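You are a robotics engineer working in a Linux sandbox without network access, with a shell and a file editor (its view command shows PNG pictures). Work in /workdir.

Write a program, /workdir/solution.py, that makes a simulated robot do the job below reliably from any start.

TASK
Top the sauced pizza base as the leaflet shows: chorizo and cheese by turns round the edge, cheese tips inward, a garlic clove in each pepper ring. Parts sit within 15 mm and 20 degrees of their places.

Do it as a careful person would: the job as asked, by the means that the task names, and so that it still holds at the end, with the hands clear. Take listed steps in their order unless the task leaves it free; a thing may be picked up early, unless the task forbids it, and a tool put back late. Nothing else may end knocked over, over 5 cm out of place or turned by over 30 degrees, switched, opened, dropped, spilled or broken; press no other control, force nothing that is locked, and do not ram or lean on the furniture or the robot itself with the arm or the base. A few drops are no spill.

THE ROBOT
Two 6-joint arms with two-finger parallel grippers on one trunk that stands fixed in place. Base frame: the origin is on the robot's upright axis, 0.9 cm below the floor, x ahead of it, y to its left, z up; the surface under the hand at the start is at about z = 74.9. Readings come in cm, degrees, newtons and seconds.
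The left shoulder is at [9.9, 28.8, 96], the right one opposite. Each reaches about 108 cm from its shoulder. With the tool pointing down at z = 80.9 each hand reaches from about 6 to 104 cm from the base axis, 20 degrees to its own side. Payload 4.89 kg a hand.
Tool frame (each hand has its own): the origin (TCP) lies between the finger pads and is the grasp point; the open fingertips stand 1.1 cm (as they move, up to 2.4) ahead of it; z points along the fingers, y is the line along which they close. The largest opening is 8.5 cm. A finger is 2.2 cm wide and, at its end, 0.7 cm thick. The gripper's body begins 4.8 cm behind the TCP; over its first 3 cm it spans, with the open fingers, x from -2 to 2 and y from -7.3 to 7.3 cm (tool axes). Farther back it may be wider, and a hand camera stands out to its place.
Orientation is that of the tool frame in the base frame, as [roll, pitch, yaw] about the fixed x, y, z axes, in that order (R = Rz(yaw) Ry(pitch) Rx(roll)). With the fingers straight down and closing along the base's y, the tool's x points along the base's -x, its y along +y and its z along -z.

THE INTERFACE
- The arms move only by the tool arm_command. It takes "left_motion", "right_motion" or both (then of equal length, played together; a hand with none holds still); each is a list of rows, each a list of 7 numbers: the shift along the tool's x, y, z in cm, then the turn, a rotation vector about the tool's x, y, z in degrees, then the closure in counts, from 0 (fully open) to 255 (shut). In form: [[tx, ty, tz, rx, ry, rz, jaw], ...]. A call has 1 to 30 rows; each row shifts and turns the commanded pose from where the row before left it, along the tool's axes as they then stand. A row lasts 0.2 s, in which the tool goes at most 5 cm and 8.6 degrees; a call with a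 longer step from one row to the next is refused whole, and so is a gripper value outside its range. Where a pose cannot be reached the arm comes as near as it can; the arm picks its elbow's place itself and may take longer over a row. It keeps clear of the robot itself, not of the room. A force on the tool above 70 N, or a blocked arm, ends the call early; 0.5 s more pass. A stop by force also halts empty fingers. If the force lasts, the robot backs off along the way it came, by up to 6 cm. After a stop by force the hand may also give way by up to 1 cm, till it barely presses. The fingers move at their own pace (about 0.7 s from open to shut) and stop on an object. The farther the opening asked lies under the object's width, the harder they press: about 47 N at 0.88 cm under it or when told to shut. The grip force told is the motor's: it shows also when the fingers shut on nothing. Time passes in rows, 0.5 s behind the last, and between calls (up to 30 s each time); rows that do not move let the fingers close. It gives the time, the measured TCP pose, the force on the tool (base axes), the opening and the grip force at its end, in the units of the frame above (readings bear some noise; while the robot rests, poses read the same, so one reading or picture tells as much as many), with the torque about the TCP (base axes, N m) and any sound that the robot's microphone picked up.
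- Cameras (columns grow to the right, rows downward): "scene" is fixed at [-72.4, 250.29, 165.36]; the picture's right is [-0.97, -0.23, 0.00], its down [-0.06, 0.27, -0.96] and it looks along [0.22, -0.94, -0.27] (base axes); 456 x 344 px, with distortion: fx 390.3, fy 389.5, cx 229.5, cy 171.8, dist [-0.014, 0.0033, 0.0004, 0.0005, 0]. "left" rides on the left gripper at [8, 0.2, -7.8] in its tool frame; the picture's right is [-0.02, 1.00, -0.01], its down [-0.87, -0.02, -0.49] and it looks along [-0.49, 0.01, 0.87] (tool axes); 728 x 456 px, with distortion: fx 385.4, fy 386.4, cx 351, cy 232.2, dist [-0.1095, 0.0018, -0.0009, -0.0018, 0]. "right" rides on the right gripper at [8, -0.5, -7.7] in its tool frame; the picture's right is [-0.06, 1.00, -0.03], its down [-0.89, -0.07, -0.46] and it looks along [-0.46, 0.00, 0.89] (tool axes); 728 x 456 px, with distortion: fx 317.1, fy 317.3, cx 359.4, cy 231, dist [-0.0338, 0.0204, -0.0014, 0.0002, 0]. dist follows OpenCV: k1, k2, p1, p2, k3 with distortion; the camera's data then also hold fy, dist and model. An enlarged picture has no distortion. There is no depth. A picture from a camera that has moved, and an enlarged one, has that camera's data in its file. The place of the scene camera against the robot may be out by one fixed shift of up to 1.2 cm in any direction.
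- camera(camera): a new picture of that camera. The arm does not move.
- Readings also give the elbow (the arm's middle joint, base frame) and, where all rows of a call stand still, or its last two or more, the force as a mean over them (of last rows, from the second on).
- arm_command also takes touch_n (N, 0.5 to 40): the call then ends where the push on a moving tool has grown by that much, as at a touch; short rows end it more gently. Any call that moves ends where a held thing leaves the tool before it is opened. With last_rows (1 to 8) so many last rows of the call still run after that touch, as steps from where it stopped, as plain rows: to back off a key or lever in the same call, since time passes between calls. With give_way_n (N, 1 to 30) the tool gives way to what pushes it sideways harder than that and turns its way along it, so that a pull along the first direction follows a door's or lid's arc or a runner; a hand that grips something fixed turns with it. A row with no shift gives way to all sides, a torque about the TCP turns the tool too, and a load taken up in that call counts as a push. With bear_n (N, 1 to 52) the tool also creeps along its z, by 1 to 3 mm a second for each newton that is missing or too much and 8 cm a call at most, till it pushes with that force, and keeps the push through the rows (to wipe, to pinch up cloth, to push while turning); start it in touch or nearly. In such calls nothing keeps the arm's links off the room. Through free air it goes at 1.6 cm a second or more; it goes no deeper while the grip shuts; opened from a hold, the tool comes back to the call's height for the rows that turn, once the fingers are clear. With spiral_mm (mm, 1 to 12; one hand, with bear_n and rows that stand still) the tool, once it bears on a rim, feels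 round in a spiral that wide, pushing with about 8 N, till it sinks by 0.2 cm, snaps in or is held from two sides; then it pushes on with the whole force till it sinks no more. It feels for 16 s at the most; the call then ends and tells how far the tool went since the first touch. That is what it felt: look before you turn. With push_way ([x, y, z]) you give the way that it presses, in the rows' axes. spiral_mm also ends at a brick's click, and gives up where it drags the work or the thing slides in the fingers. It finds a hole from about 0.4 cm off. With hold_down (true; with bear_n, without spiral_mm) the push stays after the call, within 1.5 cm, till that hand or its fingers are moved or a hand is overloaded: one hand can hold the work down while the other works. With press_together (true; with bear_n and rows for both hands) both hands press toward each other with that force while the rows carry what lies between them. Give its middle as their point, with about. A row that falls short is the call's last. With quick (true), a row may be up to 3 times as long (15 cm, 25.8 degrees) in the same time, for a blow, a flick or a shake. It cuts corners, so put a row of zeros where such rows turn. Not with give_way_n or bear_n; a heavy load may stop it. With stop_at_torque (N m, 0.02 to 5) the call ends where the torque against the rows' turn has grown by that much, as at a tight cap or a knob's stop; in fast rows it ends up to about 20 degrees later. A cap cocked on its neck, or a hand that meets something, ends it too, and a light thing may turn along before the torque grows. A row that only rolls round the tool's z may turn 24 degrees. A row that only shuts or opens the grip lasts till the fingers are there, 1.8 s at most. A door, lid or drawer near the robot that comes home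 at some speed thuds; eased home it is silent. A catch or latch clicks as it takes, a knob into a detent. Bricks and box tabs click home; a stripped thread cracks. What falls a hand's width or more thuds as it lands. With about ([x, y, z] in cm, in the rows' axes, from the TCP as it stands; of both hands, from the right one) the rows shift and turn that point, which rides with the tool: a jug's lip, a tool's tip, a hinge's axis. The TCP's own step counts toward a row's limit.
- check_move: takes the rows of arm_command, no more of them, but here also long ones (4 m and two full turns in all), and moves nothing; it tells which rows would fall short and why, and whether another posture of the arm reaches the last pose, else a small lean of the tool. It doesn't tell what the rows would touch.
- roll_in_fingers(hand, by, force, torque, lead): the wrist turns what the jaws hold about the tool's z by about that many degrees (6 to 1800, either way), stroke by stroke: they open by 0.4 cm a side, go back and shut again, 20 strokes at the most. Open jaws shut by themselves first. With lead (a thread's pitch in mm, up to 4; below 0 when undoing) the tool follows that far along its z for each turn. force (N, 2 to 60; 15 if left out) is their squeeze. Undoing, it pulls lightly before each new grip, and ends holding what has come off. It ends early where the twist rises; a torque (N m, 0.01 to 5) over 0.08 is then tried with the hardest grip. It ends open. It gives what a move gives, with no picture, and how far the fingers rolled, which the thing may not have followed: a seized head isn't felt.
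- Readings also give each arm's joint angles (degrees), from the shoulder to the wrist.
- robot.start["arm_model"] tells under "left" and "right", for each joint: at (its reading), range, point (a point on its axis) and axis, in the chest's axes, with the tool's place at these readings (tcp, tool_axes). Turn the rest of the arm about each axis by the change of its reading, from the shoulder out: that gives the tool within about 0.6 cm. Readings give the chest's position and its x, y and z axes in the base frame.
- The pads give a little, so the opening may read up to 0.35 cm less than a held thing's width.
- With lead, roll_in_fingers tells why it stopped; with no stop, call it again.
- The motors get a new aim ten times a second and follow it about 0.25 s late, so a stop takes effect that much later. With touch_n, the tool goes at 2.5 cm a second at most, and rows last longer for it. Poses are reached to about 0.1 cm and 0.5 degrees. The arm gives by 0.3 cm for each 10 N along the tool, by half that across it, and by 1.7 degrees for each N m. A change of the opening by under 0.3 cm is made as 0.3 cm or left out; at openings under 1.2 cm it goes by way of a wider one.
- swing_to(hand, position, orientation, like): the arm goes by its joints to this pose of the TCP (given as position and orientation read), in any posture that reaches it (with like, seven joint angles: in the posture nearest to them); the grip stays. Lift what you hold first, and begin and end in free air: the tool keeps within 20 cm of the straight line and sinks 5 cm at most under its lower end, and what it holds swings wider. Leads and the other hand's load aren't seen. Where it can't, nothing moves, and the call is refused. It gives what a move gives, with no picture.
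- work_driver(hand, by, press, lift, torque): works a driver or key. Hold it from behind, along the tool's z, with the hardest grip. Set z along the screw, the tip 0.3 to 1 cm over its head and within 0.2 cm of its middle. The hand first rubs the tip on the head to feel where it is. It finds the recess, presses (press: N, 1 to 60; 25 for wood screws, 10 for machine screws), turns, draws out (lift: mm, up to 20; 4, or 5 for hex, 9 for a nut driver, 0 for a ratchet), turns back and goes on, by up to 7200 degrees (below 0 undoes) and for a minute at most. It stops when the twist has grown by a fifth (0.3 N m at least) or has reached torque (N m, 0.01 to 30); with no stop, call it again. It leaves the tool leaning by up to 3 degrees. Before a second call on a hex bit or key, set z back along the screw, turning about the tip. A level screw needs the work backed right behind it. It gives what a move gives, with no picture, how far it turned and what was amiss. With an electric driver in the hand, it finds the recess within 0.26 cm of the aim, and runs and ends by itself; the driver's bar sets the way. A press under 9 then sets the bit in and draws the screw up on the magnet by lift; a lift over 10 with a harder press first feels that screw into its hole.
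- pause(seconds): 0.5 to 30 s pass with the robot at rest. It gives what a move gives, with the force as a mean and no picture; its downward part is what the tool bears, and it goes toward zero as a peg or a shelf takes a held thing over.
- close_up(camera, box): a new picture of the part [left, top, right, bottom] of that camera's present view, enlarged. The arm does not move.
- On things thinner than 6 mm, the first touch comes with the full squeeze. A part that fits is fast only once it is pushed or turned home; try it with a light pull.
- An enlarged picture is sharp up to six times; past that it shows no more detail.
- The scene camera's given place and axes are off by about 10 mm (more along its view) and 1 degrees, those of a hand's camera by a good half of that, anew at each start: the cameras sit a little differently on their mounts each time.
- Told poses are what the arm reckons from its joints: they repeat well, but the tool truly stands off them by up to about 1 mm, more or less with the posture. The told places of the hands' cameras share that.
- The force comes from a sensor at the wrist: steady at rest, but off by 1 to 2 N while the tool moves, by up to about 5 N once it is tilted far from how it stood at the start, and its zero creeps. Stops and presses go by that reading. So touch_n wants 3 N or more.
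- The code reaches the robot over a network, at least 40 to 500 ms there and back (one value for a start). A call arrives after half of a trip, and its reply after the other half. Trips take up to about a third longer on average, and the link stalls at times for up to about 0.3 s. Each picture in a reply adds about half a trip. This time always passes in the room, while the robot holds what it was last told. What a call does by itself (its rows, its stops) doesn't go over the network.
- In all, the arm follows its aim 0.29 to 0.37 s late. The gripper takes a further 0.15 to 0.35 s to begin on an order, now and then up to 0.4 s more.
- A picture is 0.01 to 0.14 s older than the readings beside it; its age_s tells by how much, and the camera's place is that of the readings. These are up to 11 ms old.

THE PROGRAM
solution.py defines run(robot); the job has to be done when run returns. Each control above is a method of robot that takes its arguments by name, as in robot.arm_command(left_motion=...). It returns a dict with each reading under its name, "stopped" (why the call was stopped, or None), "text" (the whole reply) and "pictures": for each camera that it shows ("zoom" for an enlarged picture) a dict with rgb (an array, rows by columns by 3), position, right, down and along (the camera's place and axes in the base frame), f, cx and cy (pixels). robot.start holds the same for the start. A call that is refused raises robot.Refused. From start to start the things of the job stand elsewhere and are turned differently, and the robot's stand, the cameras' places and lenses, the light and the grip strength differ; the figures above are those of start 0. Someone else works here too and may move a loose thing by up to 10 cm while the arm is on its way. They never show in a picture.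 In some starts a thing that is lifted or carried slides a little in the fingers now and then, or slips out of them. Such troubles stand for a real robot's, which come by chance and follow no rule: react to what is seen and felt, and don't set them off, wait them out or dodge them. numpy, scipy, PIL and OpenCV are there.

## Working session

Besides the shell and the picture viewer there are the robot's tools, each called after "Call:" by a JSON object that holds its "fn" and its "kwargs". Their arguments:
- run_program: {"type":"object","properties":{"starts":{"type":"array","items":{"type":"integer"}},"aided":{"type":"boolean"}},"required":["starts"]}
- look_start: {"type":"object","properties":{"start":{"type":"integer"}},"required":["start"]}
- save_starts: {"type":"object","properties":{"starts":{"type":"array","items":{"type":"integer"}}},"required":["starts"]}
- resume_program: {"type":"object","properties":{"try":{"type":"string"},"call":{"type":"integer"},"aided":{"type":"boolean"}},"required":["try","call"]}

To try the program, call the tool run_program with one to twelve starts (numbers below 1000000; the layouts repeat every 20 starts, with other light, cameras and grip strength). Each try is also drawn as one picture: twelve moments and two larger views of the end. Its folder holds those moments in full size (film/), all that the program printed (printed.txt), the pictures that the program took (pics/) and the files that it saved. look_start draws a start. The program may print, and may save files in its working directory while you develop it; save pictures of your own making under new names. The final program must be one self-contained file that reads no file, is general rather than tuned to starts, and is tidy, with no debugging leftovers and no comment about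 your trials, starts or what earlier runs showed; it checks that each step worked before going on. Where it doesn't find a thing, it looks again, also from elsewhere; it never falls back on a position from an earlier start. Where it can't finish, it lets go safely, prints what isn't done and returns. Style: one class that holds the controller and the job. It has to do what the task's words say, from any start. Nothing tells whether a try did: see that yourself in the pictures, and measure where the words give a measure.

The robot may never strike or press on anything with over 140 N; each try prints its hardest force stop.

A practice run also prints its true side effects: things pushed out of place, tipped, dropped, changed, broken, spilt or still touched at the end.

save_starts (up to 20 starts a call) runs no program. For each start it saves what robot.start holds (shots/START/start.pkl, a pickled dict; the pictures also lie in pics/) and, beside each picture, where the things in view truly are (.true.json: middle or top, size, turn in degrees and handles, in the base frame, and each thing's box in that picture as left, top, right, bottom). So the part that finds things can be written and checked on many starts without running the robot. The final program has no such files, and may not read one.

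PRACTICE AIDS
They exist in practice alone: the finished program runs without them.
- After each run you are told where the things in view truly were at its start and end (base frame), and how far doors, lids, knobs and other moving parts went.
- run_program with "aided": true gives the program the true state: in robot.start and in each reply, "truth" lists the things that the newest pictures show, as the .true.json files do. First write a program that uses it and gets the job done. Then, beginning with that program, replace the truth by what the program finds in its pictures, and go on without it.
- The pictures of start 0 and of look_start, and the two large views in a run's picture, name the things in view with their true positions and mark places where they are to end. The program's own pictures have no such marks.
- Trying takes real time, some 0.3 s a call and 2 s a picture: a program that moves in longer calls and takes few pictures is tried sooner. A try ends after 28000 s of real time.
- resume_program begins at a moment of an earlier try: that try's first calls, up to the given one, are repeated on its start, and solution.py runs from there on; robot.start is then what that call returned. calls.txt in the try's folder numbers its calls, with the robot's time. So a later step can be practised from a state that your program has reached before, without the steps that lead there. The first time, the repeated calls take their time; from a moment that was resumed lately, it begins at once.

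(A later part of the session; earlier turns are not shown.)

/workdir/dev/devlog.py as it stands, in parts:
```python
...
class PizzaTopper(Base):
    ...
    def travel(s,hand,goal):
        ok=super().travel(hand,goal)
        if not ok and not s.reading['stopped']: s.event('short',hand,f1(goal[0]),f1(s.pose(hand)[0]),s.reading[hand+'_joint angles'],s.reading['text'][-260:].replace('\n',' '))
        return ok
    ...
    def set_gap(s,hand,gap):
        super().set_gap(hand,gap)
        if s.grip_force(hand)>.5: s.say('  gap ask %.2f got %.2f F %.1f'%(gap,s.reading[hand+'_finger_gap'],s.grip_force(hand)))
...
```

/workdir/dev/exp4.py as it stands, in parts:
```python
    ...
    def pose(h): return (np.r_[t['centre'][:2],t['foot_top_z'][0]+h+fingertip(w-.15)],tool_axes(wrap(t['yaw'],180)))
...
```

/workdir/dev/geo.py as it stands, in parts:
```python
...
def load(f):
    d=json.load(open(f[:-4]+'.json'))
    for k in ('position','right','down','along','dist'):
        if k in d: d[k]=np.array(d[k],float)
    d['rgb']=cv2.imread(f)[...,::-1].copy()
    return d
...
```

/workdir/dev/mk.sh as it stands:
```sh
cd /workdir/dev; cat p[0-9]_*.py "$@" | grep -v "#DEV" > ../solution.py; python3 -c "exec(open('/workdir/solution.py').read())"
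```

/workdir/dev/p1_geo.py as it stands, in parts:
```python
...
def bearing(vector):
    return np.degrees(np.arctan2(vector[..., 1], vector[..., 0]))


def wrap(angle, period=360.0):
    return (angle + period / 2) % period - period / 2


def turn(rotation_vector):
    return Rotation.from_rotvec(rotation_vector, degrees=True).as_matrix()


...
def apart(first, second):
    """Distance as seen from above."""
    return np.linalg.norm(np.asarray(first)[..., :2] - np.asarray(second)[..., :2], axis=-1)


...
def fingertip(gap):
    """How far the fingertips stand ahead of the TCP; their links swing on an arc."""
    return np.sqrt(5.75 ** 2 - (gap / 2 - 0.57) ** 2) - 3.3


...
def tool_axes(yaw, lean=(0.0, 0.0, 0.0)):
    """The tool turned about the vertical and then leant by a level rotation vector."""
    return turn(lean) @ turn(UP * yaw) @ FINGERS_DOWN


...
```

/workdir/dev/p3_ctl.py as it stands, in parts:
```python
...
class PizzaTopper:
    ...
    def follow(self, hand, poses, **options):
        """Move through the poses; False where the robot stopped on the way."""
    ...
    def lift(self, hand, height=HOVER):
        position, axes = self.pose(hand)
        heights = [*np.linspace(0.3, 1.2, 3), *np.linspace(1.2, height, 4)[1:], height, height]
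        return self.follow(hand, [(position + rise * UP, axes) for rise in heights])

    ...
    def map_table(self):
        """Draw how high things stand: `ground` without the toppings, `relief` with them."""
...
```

Call:
{"fn": "run_program", "kwargs": {"starts": [10,15,12,30], "aided": true}}

```text
start 10: the program crashed; ended at 0 s after 0 calls; force stops 0; side effects: none; picture: runs/025_start10/film.png
truly, at the start (base frame, cm): chorizo slice middle [76.5, 23.1, 76.3], turned -164.0 degrees; sheep cheese piece middle [55.4, -14.2, 75.3], turned -107.0 degrees; chorizo slice middle [53.1, 24.2, 75.2], turned -177.0 degrees; sheep cheese piece middle [48.7, -25.4, 75.3], turned -128.0 degrees; chorizo slice middle [70.2, 36.8, 75.2], turned -59.0 degrees; sheep cheese piece middle [94.2, -47.0, 75.3], turned 93.0 degrees; chorizo slice middle [70.8, 12.5, 76.3], turned -129.0 degrees; sheep cheese piece middle [67.1, -52.0, 75.8], turned 175.0 degrees; chorizo slice middle [101.1, 20.7, 75.2], turned -139.0 degrees; sheep cheese piece middle [55.5, -42.7, 75.3], turned -19.0 degrees; chorizo slice middle [77.4, 34.0, 75.2], turned 86.0 degrees; sheep cheese piece middle [77.1, -31.1, 76.4], turned -39.0 degrees; yellow pepper ring middle [77.8, -38.5, 76.4], turned 68.0 degrees; garlic clove middle [95.0, 20.7, 75.4], turned 108.0 degrees; green pepper ring middle [85.6, 32.6, 75.3], turned 46.0 degrees; garlic clove middle [95.4, -39.0, 75.4], turned -80.0 degrees
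truly, at the end (base frame, cm): chorizo slice middle [76.5, 23.1, 76.3], turned -164.0 degrees; sheep cheese piece middle [55.4, -14.2, 75.3], turned -107.0 degrees; chorizo slice middle [53.1, 24.2, 75.2], turned -177.0 degrees; sheep cheese piece middle [48.7, -25.4, 75.3], turned -128.0 degrees; chorizo slice middle [70.2, 36.8, 75.2], turned -59.0 degrees; sheep cheese piece middle [94.2, -47.0, 75.3], turned 93.0 degrees; chorizo slice middle [70.8, 12.5, 76.3], turned -129.0 degrees; sheep cheese piece middle [67.1, -52.0, 75.8], turned 175.0 degrees; chorizo slice middle [101.1, 20.7, 75.2], turned -139.0 degrees; sheep cheese piece middle [55.5, -42.7, 75.3], turned -19.0 degrees; chorizo slice middle [77.4, 34.0, 75.2], turned 86.0 degrees; sheep cheese piece middle [77.1, -31.1, 76.4], turned -39.0 degrees; yellow pepper ring middle [77.8, -38.5, 76.4], turned 68.0 degrees; garlic clove middle [95.0, 20.7, 75.4], turned 108.0 degrees; green pepper ring middle [85.6, 32.6, 75.3], turned 46.0 degrees; garlic clove middle [95.4, -39.0, 75.4], turned -80.0 degrees
Traceback (most recent call last):
  File "solution.py", line 1665, in run
    t=sorted([t for t in T if name in t['name'] and t['tilt']<1 and t['centre'][0]<92 and abs(t['centre'][1])>25],key=lambda t:-free(t))[0]
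      ~~~~~~~~~~~~~~~~~~~~~~~~~~~~~~~~~~~~~~~~~~~~~~~~~~~~~~~~~~~~~~~~~~~~~~~~~~~~~~~~~~~~~~~~~~~~~~~~~~~~~~~~~~~~~~~~~~~~~~~~~~~~~~~~~~^^^
IndexError: list index out of range

start 15: the program ran to its end; ended at 1368 s after 1025 calls; force stops 0; side effects: none; picture: runs/025_start15/film.png
truly, at the start (base frame, cm): chorizo slice middle [71.3, 24.1, 75.1], turned -109.0 degrees; sheep cheese piece middle [79.0, -25.0, 75.2], turned 28.0 degrees; chorizo slice middle [57.8, 3.4, 73.9], turned -70.0 degrees; sheep cheese piece middle [60.6, -40.1, 74.0], turned 172.0 degrees; chorizo slice middle [76.2, 36.1, 75.1], turned 32.0 degrees; sheep cheese piece middle [65.1, -32.1, 75.2], turned -66.0 degrees; chorizo slice middle [54.4, 27.0, 73.9], turned -57.0 degrees; sheep cheese piece middle [59.1, -25.6, 74.0], turned -167.0 degrees; chorizo slice middle [57.9, 15.9, 73.9], turned -136.0 degrees; sheep cheese piece middle [99.1, -31.4, 74.0], turned -115.0 degrees; chorizo slice middle [57.4, -12.0, 73.9], turned 50.0 degrees; sheep cheese piece middle [86.7, -40.1, 75.2], turned 147.0 degrees; green pepper ring middle [82.0, 29.3, 75.2], turned -8.0 degrees; garlic clove middle [88.9, 42.4, 74.1], turned 152.0 degrees; yellow pepper ring middle [79.8, 20.2, 75.2], turned -171.0 degrees; garlic clove middle [90.4, -23.0, 75.3], turned -32.0 degrees
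truly, at the end (base frame, cm): chorizo slice middle [71.3, 24.1, 75.1], turned -109.0 degrees; chorizo slice middle [57.8, 3.4, 73.9], turned -70.0 degrees; sheep cheese piece middle [60.6, -40.1, 74.0], turned 172.0 degrees; chorizo slice middle [76.2, 36.1, 75.1], turned 32.0 degrees; sheep cheese piece middle [65.1, -32.1, 75.2], turned -66.0 degrees; chorizo slice middle [54.4, 27.0, 73.9], turned -57.0 degrees; sheep cheese piece middle [59.1, -25.6, 74.0], turned -167.0 degrees; chorizo slice middle [57.9, 15.9, 73.9], turned -136.0 degrees; sheep cheese piece middle [99.1, -31.4, 74.0], turned -115.0 degrees; chorizo slice middle [57.4, -12.0, 73.9], turned 50.0 degrees; sheep cheese piece middle [86.7, -40.1, 75.2], turned 147.0 degrees; green pepper ring middle [82.0, 29.3, 75.2], turned -8.0 degrees; garlic clove middle [89.4, 43.5, 74.1], turned 164.0 degrees; yellow pepper ring middle [79.8, 20.2, 75.2], turned -171.0 degrees; garlic clove middle [90.4, -23.0, 75.3], turned -32.0 degrees; green pepper ring middle [84.3, -20.4, 75.2], turned -144.0 degrees

start 12: the program ran to its end; ended at 14 s after 7 calls; force stops 0; side effects: none; picture: runs/025_start12/film.png
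truly, at the start (base frame, cm): chorizo slice middle [43.9, 20.2, 74.8], turned 120.0 degrees; sheep cheese piece middle [53.8, -29.3, 74.9], turned 52.0 degrees; chorizo slice middle [51.3, 25.1, 74.8], turned 4.0 degrees; sheep cheese piece middle [52.9, -14.2, 74.9], turned -26.0 degrees; chorizo slice middle [83.4, 38.8, 76.1], turned 155.0 degrees; sheep cheese piece middle [75.2, -11.3, 74.9], turned 108.0 degrees; chorizo slice middle [51.4, 41.5, 74.8], turned 31.0 degrees; sheep cheese piece middle [51.8, 9.0, 74.9], turned -180.0 degrees; chorizo slice middle [68.6, 26.2, 76.1], turned -121.0 degrees; sheep cheese piece middle [54.6, -7.5, 74.9], turned 11.0 degrees; chorizo slice middle [80.5, 24.0, 75.5], turned 32.0 degrees; sheep cheese piece middle [68.9, -35.6, 76.1], turned -123.0 degrees; green pepper ring middle [70.2, 41.3, 76.1], turned -15.0 degrees; garlic clove middle [93.0, 42.1, 75.0], turned -34.0 degrees; green pepper ring middle [74.3, 30.0, 76.1], turned -11.0 degrees; garlic clove middle [81.2, 29.8, 76.3], turned -112.0 degrees
truly, at the end (base frame, cm): chorizo slice middle [43.9, 20.2, 74.8], turned 120.0 degrees; sheep cheese piece middle [53.8, -29.3, 74.9], turned 52.0 degrees; chorizo slice middle [51.3, 25.1, 74.8], turned 4.0 degrees; sheep cheese piece middle [52.9, -14.2, 74.9], turned -26.0 degrees; chorizo slice middle [83.4, 38.8, 76.1], turned 155.0 degrees; sheep cheese piece middle [75.2, -11.3, 74.9], turned 108.0 degrees; chorizo slice middle [51.4, 41.5, 74.8], turned 31.0 degrees; sheep cheese piece middle [51.8, 9.0, 74.9], turned -180.0 degrees; chorizo slice middle [68.6, 26.2, 76.1], turned -121.0 degrees; sheep cheese piece middle [54.6, -7.5, 74.9], turned 11.0 degrees; chorizo slice middle [80.5, 24.0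, 75.5], turned 32.0 degrees; sheep cheese piece middle [68.9, -35.6, 76.1], turned -123.0 degrees; green pepper ring middle [70.2, 41.3, 76.1], turned -15.0 degrees; garlic clove middle [93.0, 42.1, 75.0], turned -34.0 degrees; yellow pepper ring middle [79.8, -19.6, 76.1], turned 32.0 degrees; green pepper ring middle [74.3, 30.0, 76.1], turned -11.0 degrees

start 30: the program crashed; ended at 0 s after 0 calls; force stops 0; side effects: none; picture: runs/025_start30/film.png
truly, at the start (base frame, cm): chorizo slice middle [76.6, 23.1, 76.3], turned -164.0 degrees; sheep cheese piece middle [55.4, -14.2, 75.3], turned -107.0 degrees; chorizo slice middle [53.2, 24.1, 75.2], turned -178.0 degrees; sheep cheese piece middle [48.7, -25.5, 75.3], turned -128.0 degrees; chorizo slice middle [70.2, 36.8, 75.2], turned -59.0 degrees; sheep cheese piece middle [94.2, -47.0, 75.3], turned 93.0 degrees; chorizo slice middle [70.8, 12.4, 76.3], turned -129.0 degrees; sheep cheese piece middle [67.1, -52.0, 75.8], turned 175.0 degrees; chorizo slice middle [101.1, 20.6, 75.2], turned -139.0 degrees; sheep cheese piece middle [55.5, -42.7, 75.3], turned -19.0 degrees; chorizo slice middle [77.4, 33.9, 75.2], turned 86.0 degrees; sheep cheese piece middle [77.1, -31.1, 76.4], turned -39.0 degrees; yellow pepper ring middle [77.8, -38.6, 76.4], turned 68.0 degrees; garlic clove middle [95.0, 20.7, 75.4], turned 108.0 degrees; green pepper ring middle [85.6, 32.6, 75.3], turned 46.0 degrees; garlic clove middle [95.4, -39.0, 75.4], turned -80.0 degrees
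truly, at the end (base frame, cm): chorizo slice middle [76.6, 23.1, 76.3], turned -164.0 degrees; sheep cheese piece middle [55.4, -14.2, 75.3], turned -107.0 degrees; chorizo slice middle [53.2, 24.1, 75.2], turned -178.0 degrees; sheep cheese piece middle [48.7, -25.5, 75.3], turned -128.0 degrees; chorizo slice middle [70.2, 36.8, 75.2], turned -59.0 degrees; sheep cheese piece middle [94.2, -47.0, 75.3], turned 93.0 degrees; chorizo slice middle [70.8, 12.4, 76.3], turned -129.0 degrees; sheep cheese piece middle [67.1, -52.0, 75.8], turned 175.0 degrees; chorizo slice middle [101.1, 20.6, 75.2], turned -139.0 degrees; sheep cheese piece middle [55.5, -42.7, 75.3], turned -19.0 degrees; chorizo slice middle [77.4, 33.9, 75.2], turned 86.0 degrees; sheep cheese piece middle [77.1, -31.1, 76.4], turned -39.0 degrees; yellow pepper ring middle [77.8, -38.6, 76.4], turned 68.0 degrees; garlic clove middle [95.0, 20.7, 75.4], turned 108.0 degrees; green pepper ring middle [85.6, 32.6, 75.3], turned 46.0 degrees; garlic clove middle [95.4, -39.0, 75.4], turned -80.0 degrees
Traceback (most recent call last):
  File "solution.py", line 1665, in run
    t=sorted([t for t in T if name in t['name'] and t['tilt']<1 and t['centre'][0]<92 and abs(t['centre'][1])>25],key=lambda t:-free(t))[0]
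      ~~~~~~~~~~~~~~~~~~~~~~~~~~~~~~~~~~~~~~~~~~~~~~~~~~~~~~~~~~~~~~~~~~~~~~~~~~~~~~~~~~~~~~~~~~~~~~~~~~~~~~~~~~~~~~~~~~~~~~~~~~~~~~~~~~^^^
IndexError: list index out of range
```

```bash
cd /workdir/runs; cat 025_start12/log.txt | cut -c1-300; python3 - <<'E'
import pickle,numpy as np
R=pickle.load(open('025_start15/rec.pkl','rb')); print(len(R),R[0]['w'])
for u in (.09,.23):
    r=[a for a in R if a['u']==u]
    print('u',u,len(r),'F',np.percentile([a['a']['F'] for a in r],[0,10,50,90,100]),'dt max',max(a['a']['dt'] for a in r),'gap',np.percentile([a['a']['gap'] for a in r],[0,50,100]))
    for lo in np.arange(.15,.55,.05):
        q=[a for a in r if lo<=a['d']<lo+.05]
        e=[a['b']['gap']-a['w']-a['d'] for a in q]; e2=[a['e']['gap']-a['b']['gap'] for a in q]
        print('  d %.2f n %d err %.2f..%.2f later %.2f..%.2f dt %.1f %.1f F %.1f'%(lo,len(q),min(e),max(e),min(e2),max(e2),max(a['b']['dt'] for a in q),max(a['e']['dt'] for a in q),max(a['e']['F'] for a in q)))
E
```

```text
first {'name': 'garlic clove', 'centre': [81.2, 29.8, 76.3], 'size': [2.6, 1.5, 1.2], 'yaw': -112.0, 'tilt': 0, 'foot_top_z': [75.7, 76.9]} {'dt': 1.5, 'gap': 1.29, 'F': 0.1, 'stop': False}
gone
240 1.4
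u 0.09 151 F [ 0.7  1.4  2.7  3.4 32.3] dt max 1.7 gap [1.4 1.4 1.4]
  d 0.15 n 18 err -0.16..0.12 later 0.00..0.00 dt 1.8 1.3 F 1.8
  d 0.20 n 24 err 0.00..0.08 later 0.00..0.04 dt 2.0 1.3 F 0.2
  d 0.25 n 22 err -0.02..0.03 later 0.00..0.04 dt 2.0 1.3 F 0.2
  d 0.30 n 24 err -0.04..0.05 later 0.00..0.00 dt 1.8 1.4 F 0.2
  d 0.35 n 14 err -0.04..0.05 later 0.00..0.00 dt 1.9 1.3 F 0.2
  d 0.40 n 15 err -0.05..0.06 later 0.00..0.00 dt 1.8 1.3 F 0.1
  d 0.45 n 20 err -0.03..0.03 later 0.00..0.04 dt 1.7 1.2 F 0.2
  d 0.50 n 14 err -0.04..0.06 later 0.00..0.00 dt 1.8 1.2 F 0.2
u 0.23 89 F [5.1  5.58 6.3  8.4  9.3 ] dt max 1.7 gap [1.4 1.4 1.4]
  d 0.15 n 8 err 0.04..0.08 later 0.00..0.00 dt 1.8 1.2 F 0.1
  d 0.20 n 13 err 0.01..0.04 later 0.00..0.00 dt 1.9 1.3 F 0.1
  d 0.25 n 11 err -0.04..0.04 later 0.00..0.00 dt 1.8 1.2 F 0.2
  d 0.30 n 11 err -0.02..0.05 later 0.00..0.00 dt 1.9 1.3 F 0.2
  d 0.35 n 15 err -0.06..0.07 later 0.00..0.00 dt 1.6 1.3 F 0.1
  d 0.40 n 15 err -0.01..0.04 later 0.00..0.04 dt 1.8 1.3 F 0.1
  d 0.45 n 9 err -0.04..0.04 later 0.00..0.00 dt 1.6 1.2 F 0.2
  d 0.50 n 7 err -0.02..0.06 later 0.00..0.04 dt 1.7 1.3 F 0.3
```

```bash
cd /workdir; cat > solution.py <<'E'
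def run(robot):
    r=robot.start
    print({k:r[k] for k in r if k.startswith('right') or k in('clock','stopped')})
    r=robot.camera(camera='right')
    print([(t['name'][:6],t['centre'],t['yaw'],t['tilt']) for t in r['truth'] if abs(t['centre'][0]-78.7)<2.5 and abs(t['centre'][1]+7)<3])
    r=robot.pause(seconds=.5)
    print(r['right_finger_gap'])
E
```

```text
(no output)
```

Call:
{"fn": "resume_program", "kwargs": {"try": "019_start10", "call": 202, "aided": true}}

```text
start 10: the program ran to its end; ended at 489 s after 2 calls; force stops 0; side effects: basque ring green is still touched; picture: runs/026_start10/film.png
truly, at the start (base frame, cm): chorizo slice middle [76.5, 23.1, 76.3], turned -164.0 degrees; sheep cheese piece middle [55.4, -14.2, 75.3], turned -107.0 degrees; chorizo slice middle [53.1, 24.2, 75.2], turned -177.0 degrees; sheep cheese piece middle [48.7, -25.4, 75.3], turned -128.0 degrees; chorizo slice middle [70.2, 36.8, 75.2], turned -59.0 degrees; sheep cheese piece middle [94.2, -47.0, 75.3], turned 93.0 degrees; chorizo slice middle [70.8, 12.5, 76.3], turned -129.0 degrees; sheep cheese piece middle [67.1, -52.0, 75.8], turned 175.0 degrees; chorizo slice middle [101.1, 20.7, 75.2], turned -139.0 degrees; sheep cheese piece middle [55.5, -42.7, 75.3], turned -19.0 degrees; chorizo slice middle [77.4, 34.0, 75.2], turned 86.0 degrees; sheep cheese piece middle [77.1, -31.1, 76.4], turned -39.0 degrees; yellow pepper ring middle [77.8, -38.5, 76.4], turned 68.0 degrees; garlic clove middle [95.0, 20.7, 75.4], turned 108.0 degrees; green pepper ring middle [85.6, 32.6, 75.3], turned 46.0 degrees; garlic clove middle [95.4, -39.0, 75.4], turned -80.0 degrees
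truly, at the end (base frame, cm): chorizo slice middle [76.5, 23.1, 76.3], turned -164.0 degrees; sheep cheese piece middle [55.4, -14.2, 75.3], turned -107.0 degrees; chorizo slice middle [53.1, 24.2, 75.2], turned -177.0 degrees; chorizo slice middle [70.2, 36.8, 75.2], turned -59.0 degrees; chorizo slice middle [70.8, 12.5, 76.3], turned -129.0 degrees; chorizo slice middle [101.1, 20.7, 75.2], turned -139.0 degrees; chorizo slice middle [77.4, 34.0, 75.2], turned 86.0 degrees; sheep cheese piece middle [77.1, -31.1, 76.4], turned -39.0 degrees; yellow pepper ring middle [72.4, -9.0, 76.5], turned 54.0 degrees; garlic clove middle [72.7, -9.0, 76.7], turned 153.0 degrees; green pepper ring middle [74.4, -15.1, 76.5], turned -29.0 degrees; garlic clove middle [80.6, -13.1, 76.7], turned -27.0 degrees; yellow pepper ring middle [80.3, -12.7, 76.5], turned -122.0 degrees; garlic clove middle [83.5, 16.7, 76.5], turned -60.0 degrees; green pepper ring middle [78.6, -7.0, 81.0], turned 57.0 degrees; garlic clove middle [78.6, -7.0, 76.7], turned 63.0 degrees
{'stopped': None, 'clock': 486.9, 'right_position': [78.64, -7.02, 83.19], 'right_orientation': [179.9, 0.3, -117.6], 'right_force': [-0.5, -0.7, -0.7], 'right_mean force': [-0.34, -0.62, -0.35], 'right_wrist_torque': [0.13, -0.08, -0.03], 'right_finger_gap': 1.67, 'right_grasp_force': 0.2, 'right_joint angles': [16.1, 51.5, 0.0, 61.1, 112.7, 89.7, -46.3], 'right_elbow': [37.81, -32.1, 122.5], "right joints allow a turn about the tool's z of": [220.0, -120.0]}
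[('green ', [78.6, -7.0, 81.0], 57.0, 0), ('garlic', [78.6, -7.0, 76.7], 63.0, 0)]
1.67
```

```bash
cd /workdir/runs/026_start10; ls pics; python3 -c "
import cv2,glob
f=sorted(glob.glob('pics/*right.png'))[-1]
im=cv2.imread(f); cv2.imwrite('/workdir/dev/t.png',cv2.resize(im[200:456,200:500],None,fx=3,fy=3,interpolation=cv2.INTER_CUBIC))"
```

```text
241_right.json
241_right.png
```

View /workdir/dev/t.png

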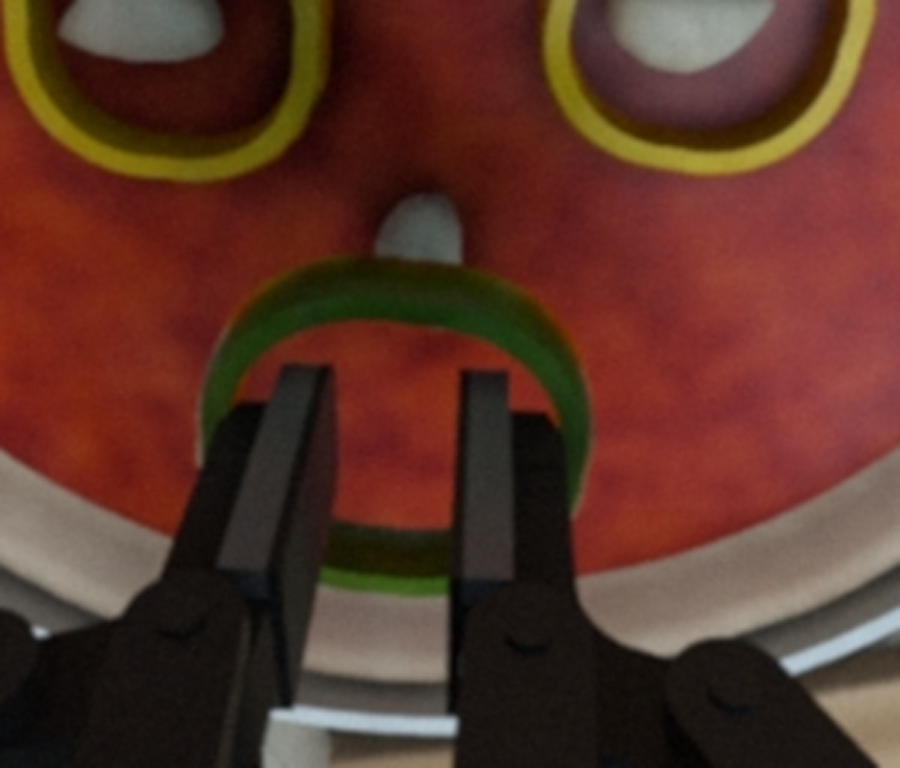

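```bash
cd /workdir/dev; cat > exp5.py <<'E'


import pickle
def run(robot):
    st=pickle.load(open('/workdir/shots/10/start.pkl','rb')) if 0 else None
    class S(PizzaTopper):
        def __init__(s,robot): s.robot=robot; s.reading=robot.start; s.gap={'right':1.70}
        def line(s,hand,a,b,step=4.):
            rv=Rotation.from_matrix(b[1]@a[1].T).as_rotvec(degrees=True); n=max(1,int(np.ceil(max(np.linalg.norm(b[0]-a[0])/step,np.linalg.norm(rv)/8))))
            return [(a[0]+(b[0]-a[0])*f,turn(rv*f)@a[1]) for f in np.linspace(0,1,n+1)[1:]]
    s=S(robot); h='right'
    def go(p,yaw,step=3): q=(np.array(p,float),tool_axes(yaw)); s.follow(h,s.line(h,s.pose(h),q,step)+[q]*2)
    def ring(p):
        c=[t for t in s.reading['truth'] if 'ring' in t['name'] and apart(t['centre'],p)<3]
        if not c: c=[t for t in robot.camera(camera=h)['truth'] if 'ring' in t['name'] and apart(t['centre'],p)<3]
        return c[0]
    def probe(p,z0,angles,depth=.18):
        for ang in angles:
            line=[]
            for g in np.arange(1.3,2.95,.15):
                t=ring(p); p=t['centre'][:2]; yaw=wrap(t['yaw']+ang-90,180); z=z0+depth+fingertip(2)
                s.gap[h]=.9
                if g<1.35: go([*p,z+2],yaw)
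                go([*p,z],yaw,1); s.set_gap(h,g); got=s.reading[h+'_finger_gap']; go([*p,z+1.3],yaw,.5); u=ring(p)
                line.append('%.2f>%.2f:%.0f'%(g,got,wrap(u['yaw']-t['yaw'])))
                if u['centre'][2]-t['centre'][2]>.3:
                    go([*p,z],yaw,.5); s.set_gap(h,.9); go([*p,z+2],yaw); break
            print(ang,*line[-4:],'tilt',u['tilt'],u['size'],flush=True)
    yaw=bearing(-s.pose(h)[1][:,0])
    go([78.6,-7,86],yaw,1); go([50,3,86],yaw,2); robot.camera(camera=h); go([50,3,74.8+.2+fingertip(2)],yaw,.7); s.set_gap(h,.9); go([50,3,82],yaw); robot.camera(camera=h); go([50,3,81],yaw)
    print(ring([50,3]))
    probe([50,3],74.8,(96,90,84,72,108,54,36,18,0,-18,-36,96))
    go([50,3,86],0); go([74.4,-15.1,86],0); robot.camera(camera=h); go([74.4,-15.1,83],0)
    probe([74.4,-15.1],76.07,(96,90,84,72,108,54,36,18,0,-18,-36))
E
sh mk.sh exp5.py
```

```text
(no output)
```

Call:
{"fn": "resume_program", "kwargs": {"try": "019_start10", "call": 202, "aided": true}}

```text
start 10: the program ran to its end; ended at 1274 s after 407 calls; force stops 0; side effects: the hand isn't clear of basque ring green; picture: runs/027_start10/film.png
truly, at the start (base frame, cm): chorizo slice middle [76.5, 23.1, 76.3], turned -164.0 degrees; sheep cheese piece middle [55.4, -14.2, 75.3], turned -107.0 degrees; chorizo slice middle [53.1, 24.2, 75.2], turned -177.0 degrees; sheep cheese piece middle [48.7, -25.4, 75.3], turned -128.0 degrees; chorizo slice middle [70.2, 36.8, 75.2], turned -59.0 degrees; sheep cheese piece middle [94.2, -47.0, 75.3], turned 93.0 degrees; chorizo slice middle [70.8, 12.5, 76.3], turned -129.0 degrees; sheep cheese piece middle [67.1, -52.0, 75.8], turned 175.0 degrees; chorizo slice middle [101.1, 20.7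, 75.2], turned -139.0 degrees; sheep cheese piece middle [55.5, -42.7, 75.3], turned -19.0 degrees; chorizo slice middle [77.4, 34.0, 75.2], turned 86.0 degrees; sheep cheese piece middle [77.1, -31.1, 76.4], turned -39.0 degrees; yellow pepper ring middle [77.8, -38.5, 76.4], turned 68.0 degrees; garlic clove middle [95.0, 20.7, 75.4], turned 108.0 degrees; green pepper ring middle [85.6, 32.6, 75.3], turned 46.0 degrees; garlic clove middle [95.4, -39.0, 75.4], turned -80.0 degrees
truly, at the end (base frame, cm): chorizo slice middle [76.5, 23.1, 76.3], turned -164.0 degrees; chorizo slice middle [53.1, 24.2, 75.2], turned -177.0 degrees; chorizo slice middle [70.2, 36.8, 75.2], turned -59.0 degrees; chorizo slice middle [70.8, 12.5, 76.3], turned -129.0 degrees; chorizo slice middle [101.1, 20.7, 75.2], turned -139.0 degrees; chorizo slice middle [77.4, 34.0, 75.2], turned 86.0 degrees; sheep cheese piece middle [77.1, -31.1, 76.4], turned -39.0 degrees; yellow pepper ring middle [72.4, -9.0, 76.5], turned 54.0 degrees; garlic clove middle [72.7, -9.0, 76.7], turned 153.0 degrees; green pepper ring middle [74.1, -15.4, 76.5], turned -36.0 degrees; garlic clove middle [80.6, -13.1, 76.7], turned -27.0 degrees; yellow pepper ring middle [80.3, -12.7, 76.5], turned -122.0 degrees; garlic clove middle [83.5, 16.7, 76.5], turned -60.0 degrees; green pepper ring middle [49.6, 2.6, 75.3], turned 68.0 degrees; garlic clove middle [78.6, -7.0, 76.7], turned 63.0 degrees; sauced pizza base middle [76.3, -11.1, 76.5], turned -118.0 degrees
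{'name': 'green pepper ring', 'centre': [50.1, 3.1, 75.3], 'size': [5.5, 5.2, 0.9], 'yaw': 57.0, 'tilt': 0, 'foot_top_z': [74.8, 75.7]}
96 1.45>1.49:0 1.60>1.64:1 1.75>1.80:5 1.90>1.83:2 tilt 1 [5.5, 5.2, 0.9]
90 1.45>1.40:0 1.60>1.61:0 1.75>1.77:0 1.90>1.89:0 tilt 1 [5.5, 5.2, 0.9]
84 1.30>1.24:0 1.45>1.40:0 1.60>1.64:-1 1.75>1.77:-1 tilt 1 [5.5, 5.2, 0.9]
72 1.30>1.33:0 1.45>1.43:0 1.60>1.61:0 tilt 1 [5.5, 5.2, 0.9]
108 1.30>1.33:0 1.45>1.43:0 1.60>1.55:0 1.75>1.71:1 tilt 0 [5.5, 5.2, 0.9]
54 1.45>1.43:0 1.60>1.61:0 1.75>1.71:0 1.90>1.92:0 tilt 0 [5.5, 5.2, 0.9]
36 1.30>1.27:0 1.45>1.43:0 1.60>1.61:0 1.75>1.77:0 tilt 0 [5.5, 5.2, 0.9]
18 1.45>1.49:0 1.60>1.64:0 1.75>1.80:0 1.90>1.89:0 tilt 0 [5.5, 5.2, 0.9]
0 1.30>1.33:0 1.45>1.43:0 1.60>1.61:0 1.75>1.71:0 tilt 0 [5.5, 5.2, 0.9]
-18 1.45>1.43:0 1.60>1.64:0 1.75>1.77:0 1.90>1.89:0 tilt 0 [5.5, 5.2, 0.9]
-36 1.30>1.27:0 1.45>1.43:0 1.60>1.61:0 1.75>1.67:1 tilt 0 [5.5, 5.2, 0.9]
96 1.45>1.43:0 1.60>1.61:1 1.75>1.71:0 1.90>1.92:2 tilt 1 [5.5, 5.2, 0.9]
96 1.30>1.33:0 1.45>1.43:0 1.60>1.61:0 1.75>1.77:2 tilt 1 [5.5, 5.2, 0.9]
90 1.45>1.43:0 1.60>1.64:0 1.75>1.77:0 1.90>1.89:0 tilt 0 [5.5, 5.2, 0.9]
84 1.45>1.43:0 1.60>1.61:0 1.75>1.80:-4 1.90>1.89:-5 tilt 1 [5.5, 5.2, 0.9]
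72 1.30>1.33:0 1.45>1.49:0 1.60>1.55:0 1.75>1.67:0 tilt 0 [5.5, 5.2, 0.9]
108 1.30>1.27:0 1.45>1.49:0 1.60>1.61:0 tilt 0 [5.5, 5.2, 0.9]
54 1.45>1.49:0 1.60>1.55:0 1.75>1.77:0 1.90>1.89:0 tilt 0 [5.5, 5.2, 0.9]
36 1.30>1.27:0 1.45>1.43:0 1.60>1.64:0 1.75>1.71:0 tilt 0 [5.5, 5.2, 0.9]
18 1.45>1.43:0 1.60>1.55:0 1.75>1.77:0 1.90>1.89:0 tilt 1 [5.5, 5.2, 0.9]
0 1.30>1.24:0 1.45>1.43:0 1.60>1.55:0 1.75>1.67:0 tilt 1 [5.5, 5.2, 0.9]
-18 1.45>1.49:0 1.60>1.61:0 1.75>1.77:0 1.90>1.92:0 tilt 1 [5.5, 5.2, 0.9]
-36 1.30>1.36:0 1.45>1.49:0 1.60>1.61:-1 1.75>1.77:0 tilt 0 [5.5, 5.2, 0.9]
```

```bash
cd /workdir/dev; cat > exp5.py <<'E'


def run(robot):
    s=PizzaTopper(robot); T=robot.start['truth']
    s.table=min(t['foot_top_z'][0] for t in T); s.map_table(); s.relief+=4
    def free(t): return min(apart(t['centre'],u['centre']) for u in T if u is not t and max(u['size'])<8)
    t0=sorted([t for t in T if 'ring' in t['name'] and t['tilt']<1],key=lambda t:-free(t))[0]
    h='right' if t0['centre'][1]<0 else 'left'
    def go(p,yaw,step=3): q=(np.array(p,float),tool_axes(yaw)); s.follow(h,s.line(h,s.pose(h),q,step)+[q]*2)
    def ring(p):
        c=[t for t in s.reading['truth'] if 'ring' in t['name'] and apart(t['centre'],p)<3]
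        if not c: c=[t for t in robot.camera(camera=h)['truth'] if 'ring' in t['name'] and apart(t['centre'],p)<3]
        return c[0]
    def probe(p,z0,angles,depth):
        res=[]
        for ang in angles:
            lo,hi=.9,2.9; glo=ghi=0
            for i in range(5):
                g=(lo+hi)/2
                t=ring(p); p=t['centre'][:2]; yaw=wrap(t['yaw']+ang-90,180); z=z0+depth+fingertip(2)
                s.gap[h]=.5
                if i==0: go([*p,z+2],yaw)
                go([*p,z],yaw,1); s.set_gap(h,g); got=s.reading[h+'_finger_gap']; go([*p,z+1.3],yaw,.5); u=ring(p)
                if u['centre'][2]-t['centre'][2]>.3:
                    hi,ghi=g,got; go([*p,z],yaw,.5); s.set_gap(h,.5); go([*p,z+2],yaw)
                else: lo,glo=g,got
            res.append('%d: %.2f-%.2f'%(ang,glo,ghi))
        print(depth,*res,flush=True)
    p=t0['centre']; s.gap[h]=.5; s.travel(h,(np.array(p)+(0,0,7),tool_axes(0))); robot.camera(camera=h); print(t0)
    for depth in (.1,.3,.5,.68): probe(p[:2],t0['foot_top_z'][0],(72,81,90),depth)
    s.lift(h,8)
E
sh mk.sh exp5.py
```

```text
(no output)
```

Call:
{"fn": "run_program", "kwargs": {"starts": [10,12,19], "aided": true}}

```text
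start 10: the program ran to its end; ended at 506 s after 259 calls; force stops 0; side effects: none; picture: runs/028_start10/film.png
truly, at the start (base frame, cm): chorizo slice middle [76.5, 23.1, 76.3], turned -164.0 degrees; sheep cheese piece middle [55.4, -14.2, 75.3], turned -107.0 degrees; chorizo slice middle [53.1, 24.2, 75.2], turned -177.0 degrees; sheep cheese piece middle [48.7, -25.4, 75.3], turned -128.0 degrees; chorizo slice middle [70.2, 36.8, 75.2], turned -59.0 degrees; sheep cheese piece middle [94.2, -47.0, 75.3], turned 93.0 degrees; chorizo slice middle [70.8, 12.5, 76.3], turned -129.0 degrees; sheep cheese piece middle [67.1, -52.0, 75.8], turned 175.0 degrees; chorizo slice middle [101.1, 20.7, 75.2], turned -139.0 degrees; sheep cheese piece middle [55.5, -42.7, 75.3], turned -19.0 degrees; chorizo slice middle [77.4, 34.0, 75.2], turned 86.0 degrees; sheep cheese piece middle [77.1, -31.1, 76.4], turned -39.0 degrees; yellow pepper ring middle [77.8, -38.5, 76.4], turned 68.0 degrees; garlic clove middle [95.0, 20.7, 75.4], turned 108.0 degrees; green pepper ring middle [85.6, 32.6, 75.3], turned 46.0 degrees; garlic clove middle [95.4, -39.0, 75.4], turned -80.0 degrees
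truly, at the end (base frame, cm): chorizo slice middle [76.5, 23.1, 76.3], turned -164.0 degrees; sheep cheese piece middle [55.4, -14.2, 75.3], turned -107.0 degrees; chorizo slice middle [53.1, 24.2, 75.2], turned -177.0 degrees; sheep cheese piece middle [48.7, -25.4, 75.3], turned -128.0 degrees; chorizo slice middle [70.2, 36.8, 75.2], turned -59.0 degrees; sheep cheese piece middle [94.2, -47.0, 75.3], turned 93.0 degrees; chorizo slice middle [70.8, 12.5, 76.3], turned -129.0 degrees; sheep cheese piece middle [67.1, -52.0, 75.8], turned 175.0 degrees; chorizo slice middle [101.1, 20.7, 75.2], turned -139.0 degrees; sheep cheese piece middle [55.5, -42.7, 75.3], turned -19.0 degrees; chorizo slice middle [77.4, 34.0, 75.2], turned 86.0 degrees; sheep cheese piece middle [77.1, -31.1, 76.4], turned -39.0 degrees; yellow pepper ring middle [77.8, -38.5, 76.4], turned 68.0 degrees; garlic clove middle [95.0, 20.7, 75.4], turned 108.0 degrees; green pepper ring middle [86.0, 31.0, 75.3], turned 45.0 degrees; garlic clove middle [95.4, -39.0, 75.4], turned -80.0 degrees
{'name': 'green pepper ring', 'centre': [85.6, 32.6, 75.3], 'size': [5.5, 5.2, 0.9], 'yaw': 46.0, 'tilt': 0, 'foot_top_z': [74.8, 75.7]}
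0.1 72: 1.64-1.71 81: 1.71-1.77 90: 1.80-1.92
0.3 72: 2.36-2.45 81: 2.29-2.36 90: 2.29-2.36
0.5 72: 2.64-2.73 81: 2.36-2.45 90: 2.36-2.48
0.68 72: 2.85-0.00 81: 2.88-0.00 90: 2.79-0.00

start 12: the program crashed; ended at 7 s after 4 calls; force stops 0; side effects: none; picture: runs/028_start12/film.png
truly, at the start (base frame, cm): chorizo slice middle [43.9, 20.2, 74.8], turned 120.0 degrees; sheep cheese piece middle [53.8, -29.3, 74.9], turned 52.0 degrees; chorizo slice middle [51.3, 25.1, 74.8], turned 4.0 degrees; sheep cheese piece middle [52.9, -14.2, 74.9], turned -26.0 degrees; chorizo slice middle [83.4, 38.8, 76.1], turned 155.0 degrees; sheep cheese piece middle [75.2, -11.3, 74.9], turned 108.0 degrees; chorizo slice middle [51.4, 41.5, 74.8], turned 31.0 degrees; sheep cheese piece middle [51.8, 9.0, 74.9], turned -180.0 degrees; chorizo slice middle [68.6, 26.2, 76.1], turned -121.0 degrees; sheep cheese piece middle [54.6, -7.5, 74.9], turned 11.0 degrees; chorizo slice middle [80.5, 24.0, 75.5], turned 32.0 degrees; sheep cheese piece middle [68.9, -35.6, 76.1], turned -123.0 degrees; green pepper ring middle [70.2, 41.3, 76.1], turned -15.0 degrees; garlic clove middle [93.0, 42.1, 75.0], turned -34.0 degrees; green pepper ring middle [74.3, 30.0, 76.1], turned -11.0 degrees; garlic clove middle [81.2, 29.8, 76.3], turned -112.0 degrees
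truly, at the end (base frame, cm): sheep cheese piece middle [53.8, -29.3, 74.9], turned 52.0 degrees; sheep cheese piece middle [52.9, -14.2, 74.9], turned -26.0 degrees; chorizo slice middle [83.4, 38.8, 76.1], turned 155.0 degrees; sheep cheese piece middle [75.2, -11.3, 74.9], turned 108.0 degrees; sheep cheese piece middle [51.8, 9.0, 74.9], turned -180.0 degrees; chorizo slice middle [68.6, 26.2, 76.1], turned -121.0 degrees; sheep cheese piece middle [54.6, -7.5, 74.9], turned 11.0 degrees; chorizo slice middle [80.5, 24.0, 75.5], turned 32.0 degrees; sheep cheese piece middle [68.9, -35.6, 76.1], turned -123.0 degrees; green pepper ring middle [77.8, 38.7, 76.1], turned -15.0 degrees; garlic clove middle [93.0, 42.1, 75.0], turned -34.0 degrees; yellow pepper ring middle [79.8, -19.6, 76.1], turned 32.0 degrees; green pepper ring middle [74.3, 30.0, 76.1], turned -11.0 degrees; garlic clove middle [81.2, 29.8, 76.3], turned -112.0 degrees; yellow pepper ring middle [78.8, -41.1, 74.9], turned 167.0 degrees; maple topping board middle [70.5, 35.9, 75.0], turned -90.0 degrees
{'name': 'green pepper ring', 'centre': [70.2, 41.3, 76.1], 'size': [5.4, 5.1, 0.9], 'yaw': -15.0, 'tilt': 0, 'foot_top_z': [75.7, 76.6]}
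Traceback (most recent call last):
  File "solution.py", line 1681, in run
    for depth in (.1,.3,.5,.68): probe(p[:2],t0['foot_top_z'][0],(72,81,90),depth)
                                 ~~~~~^^^^^^^^^^^^^^^^^^^^^^^^^^^^^^^^^^^^^^^^^^^^
  File "solution.py", line 1671, in probe
    t=ring(p); p=t['centre'][:2]; yaw=wrap(t['yaw']+ang-90,180); z=z0+depth+fingertip(2)
  File "solution.py", line 1664, in ring
    return c[0]
           ~^^^
IndexError: list index out of range

start 19: the program ran to its end; ended at 433 s after 265 calls; force stops 1, the hardest at 163 N; side effects: none; picture: runs/028_start19/film.png
truly, at the start (base frame, cm): chorizo slice middle [56.1, 17.7, 75.1], turned -30.0 degrees; sheep cheese piece middle [60.3, 1.9, 75.1], turned 115.0 degrees; chorizo slice middle [69.9, 24.4, 76.3], turned 87.0 degrees; sheep cheese piece middle [71.4, -45.6, 75.1], turned -3.0 degrees; chorizo slice middle [62.7, 34.5, 75.1], turned -99.0 degrees; sheep cheese piece middle [60.1, -11.0, 75.1], turned -16.0 degrees; chorizo slice middle [78.7, 41.3, 76.3], turned 58.0 degrees; sheep cheese piece middle [68.2, -36.6, 76.3], turned -85.0 degrees; chorizo slice middle [56.7, 36.4, 75.1], turned -25.0 degrees; sheep cheese piece middle [104.2, -30.1, 75.1], turned -22.0 degrees; chorizo slice middle [78.4, 50.6, 75.1], turned 168.0 degrees; sheep cheese piece middle [64.8, -25.6, 76.3], turned 122.0 degrees; yellow pepper ring middle [81.5, -23.0, 76.3], turned 140.0 degrees; garlic clove middle [103.3, 40.9, 75.3], turned -45.0 degrees; green pepper ring middle [85.8, 40.2, 76.3], turned -115.0 degrees; garlic clove middle [95.2, -13.4, 75.3], turned -138.0 degrees
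truly, at the end (base frame, cm): chorizo slice middle [56.1, 17.7, 75.1], turned -30.0 degrees; sheep cheese piece middle [60.3, 1.9, 75.1], turned 115.0 degrees; chorizo slice middle [69.9, 24.4, 76.3], turned 87.0 degrees; sheep cheese piece middle [71.4, -45.6, 75.1], turned -3.0 degrees; chorizo slice middle [62.7, 34.5, 75.1], turned -99.0 degrees; sheep cheese piece middle [60.1, -11.0, 75.1], turned -16.0 degrees; chorizo slice middle [78.7, 41.3, 76.3], turned 58.0 degrees; sheep cheese piece middle [68.2, -36.6, 76.3], turned -85.0 degrees; chorizo slice middle [56.7, 36.4, 75.1], turned -25.0 degrees; sheep cheese piece middle [104.2, -30.1, 75.1], turned -22.0 degrees; chorizo slice middle [78.4, 50.6, 75.1], turned 168.0 degrees; sheep cheese piece middle [64.8, -25.6, 76.3], turned 122.0 degrees; yellow pepper ring middle [81.1, -22.3, 76.3], turned 153.0 degrees; garlic clove middle [103.3, 40.9, 75.3], turned -45.0 degrees; green pepper ring middle [85.8, 40.2, 76.3], turned -115.0 degrees; garlic clove middle [95.2, -13.4, 75.3], turned -138.0 degrees
{'name': 'yellow pepper ring', 'centre': [81.5, -23.0, 76.3], 'size': [4.9, 4.6, 0.8], 'yaw': 140.0, 'tilt': 0, 'foot_top_z': [75.9, 76.8]}
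0.1 72: 1.05-1.11 81: 1.17-1.20 90: 1.29-1.32
0.3 72: 1.89-1.92 81: 1.71-1.83 90: 1.71-1.77
0.5 72: 1.83-1.95 81: 1.77-1.77 90: 1.68-1.77
0.68 72: 2.85-0.00 81: 2.88-0.00 90: 2.49-0.00
```

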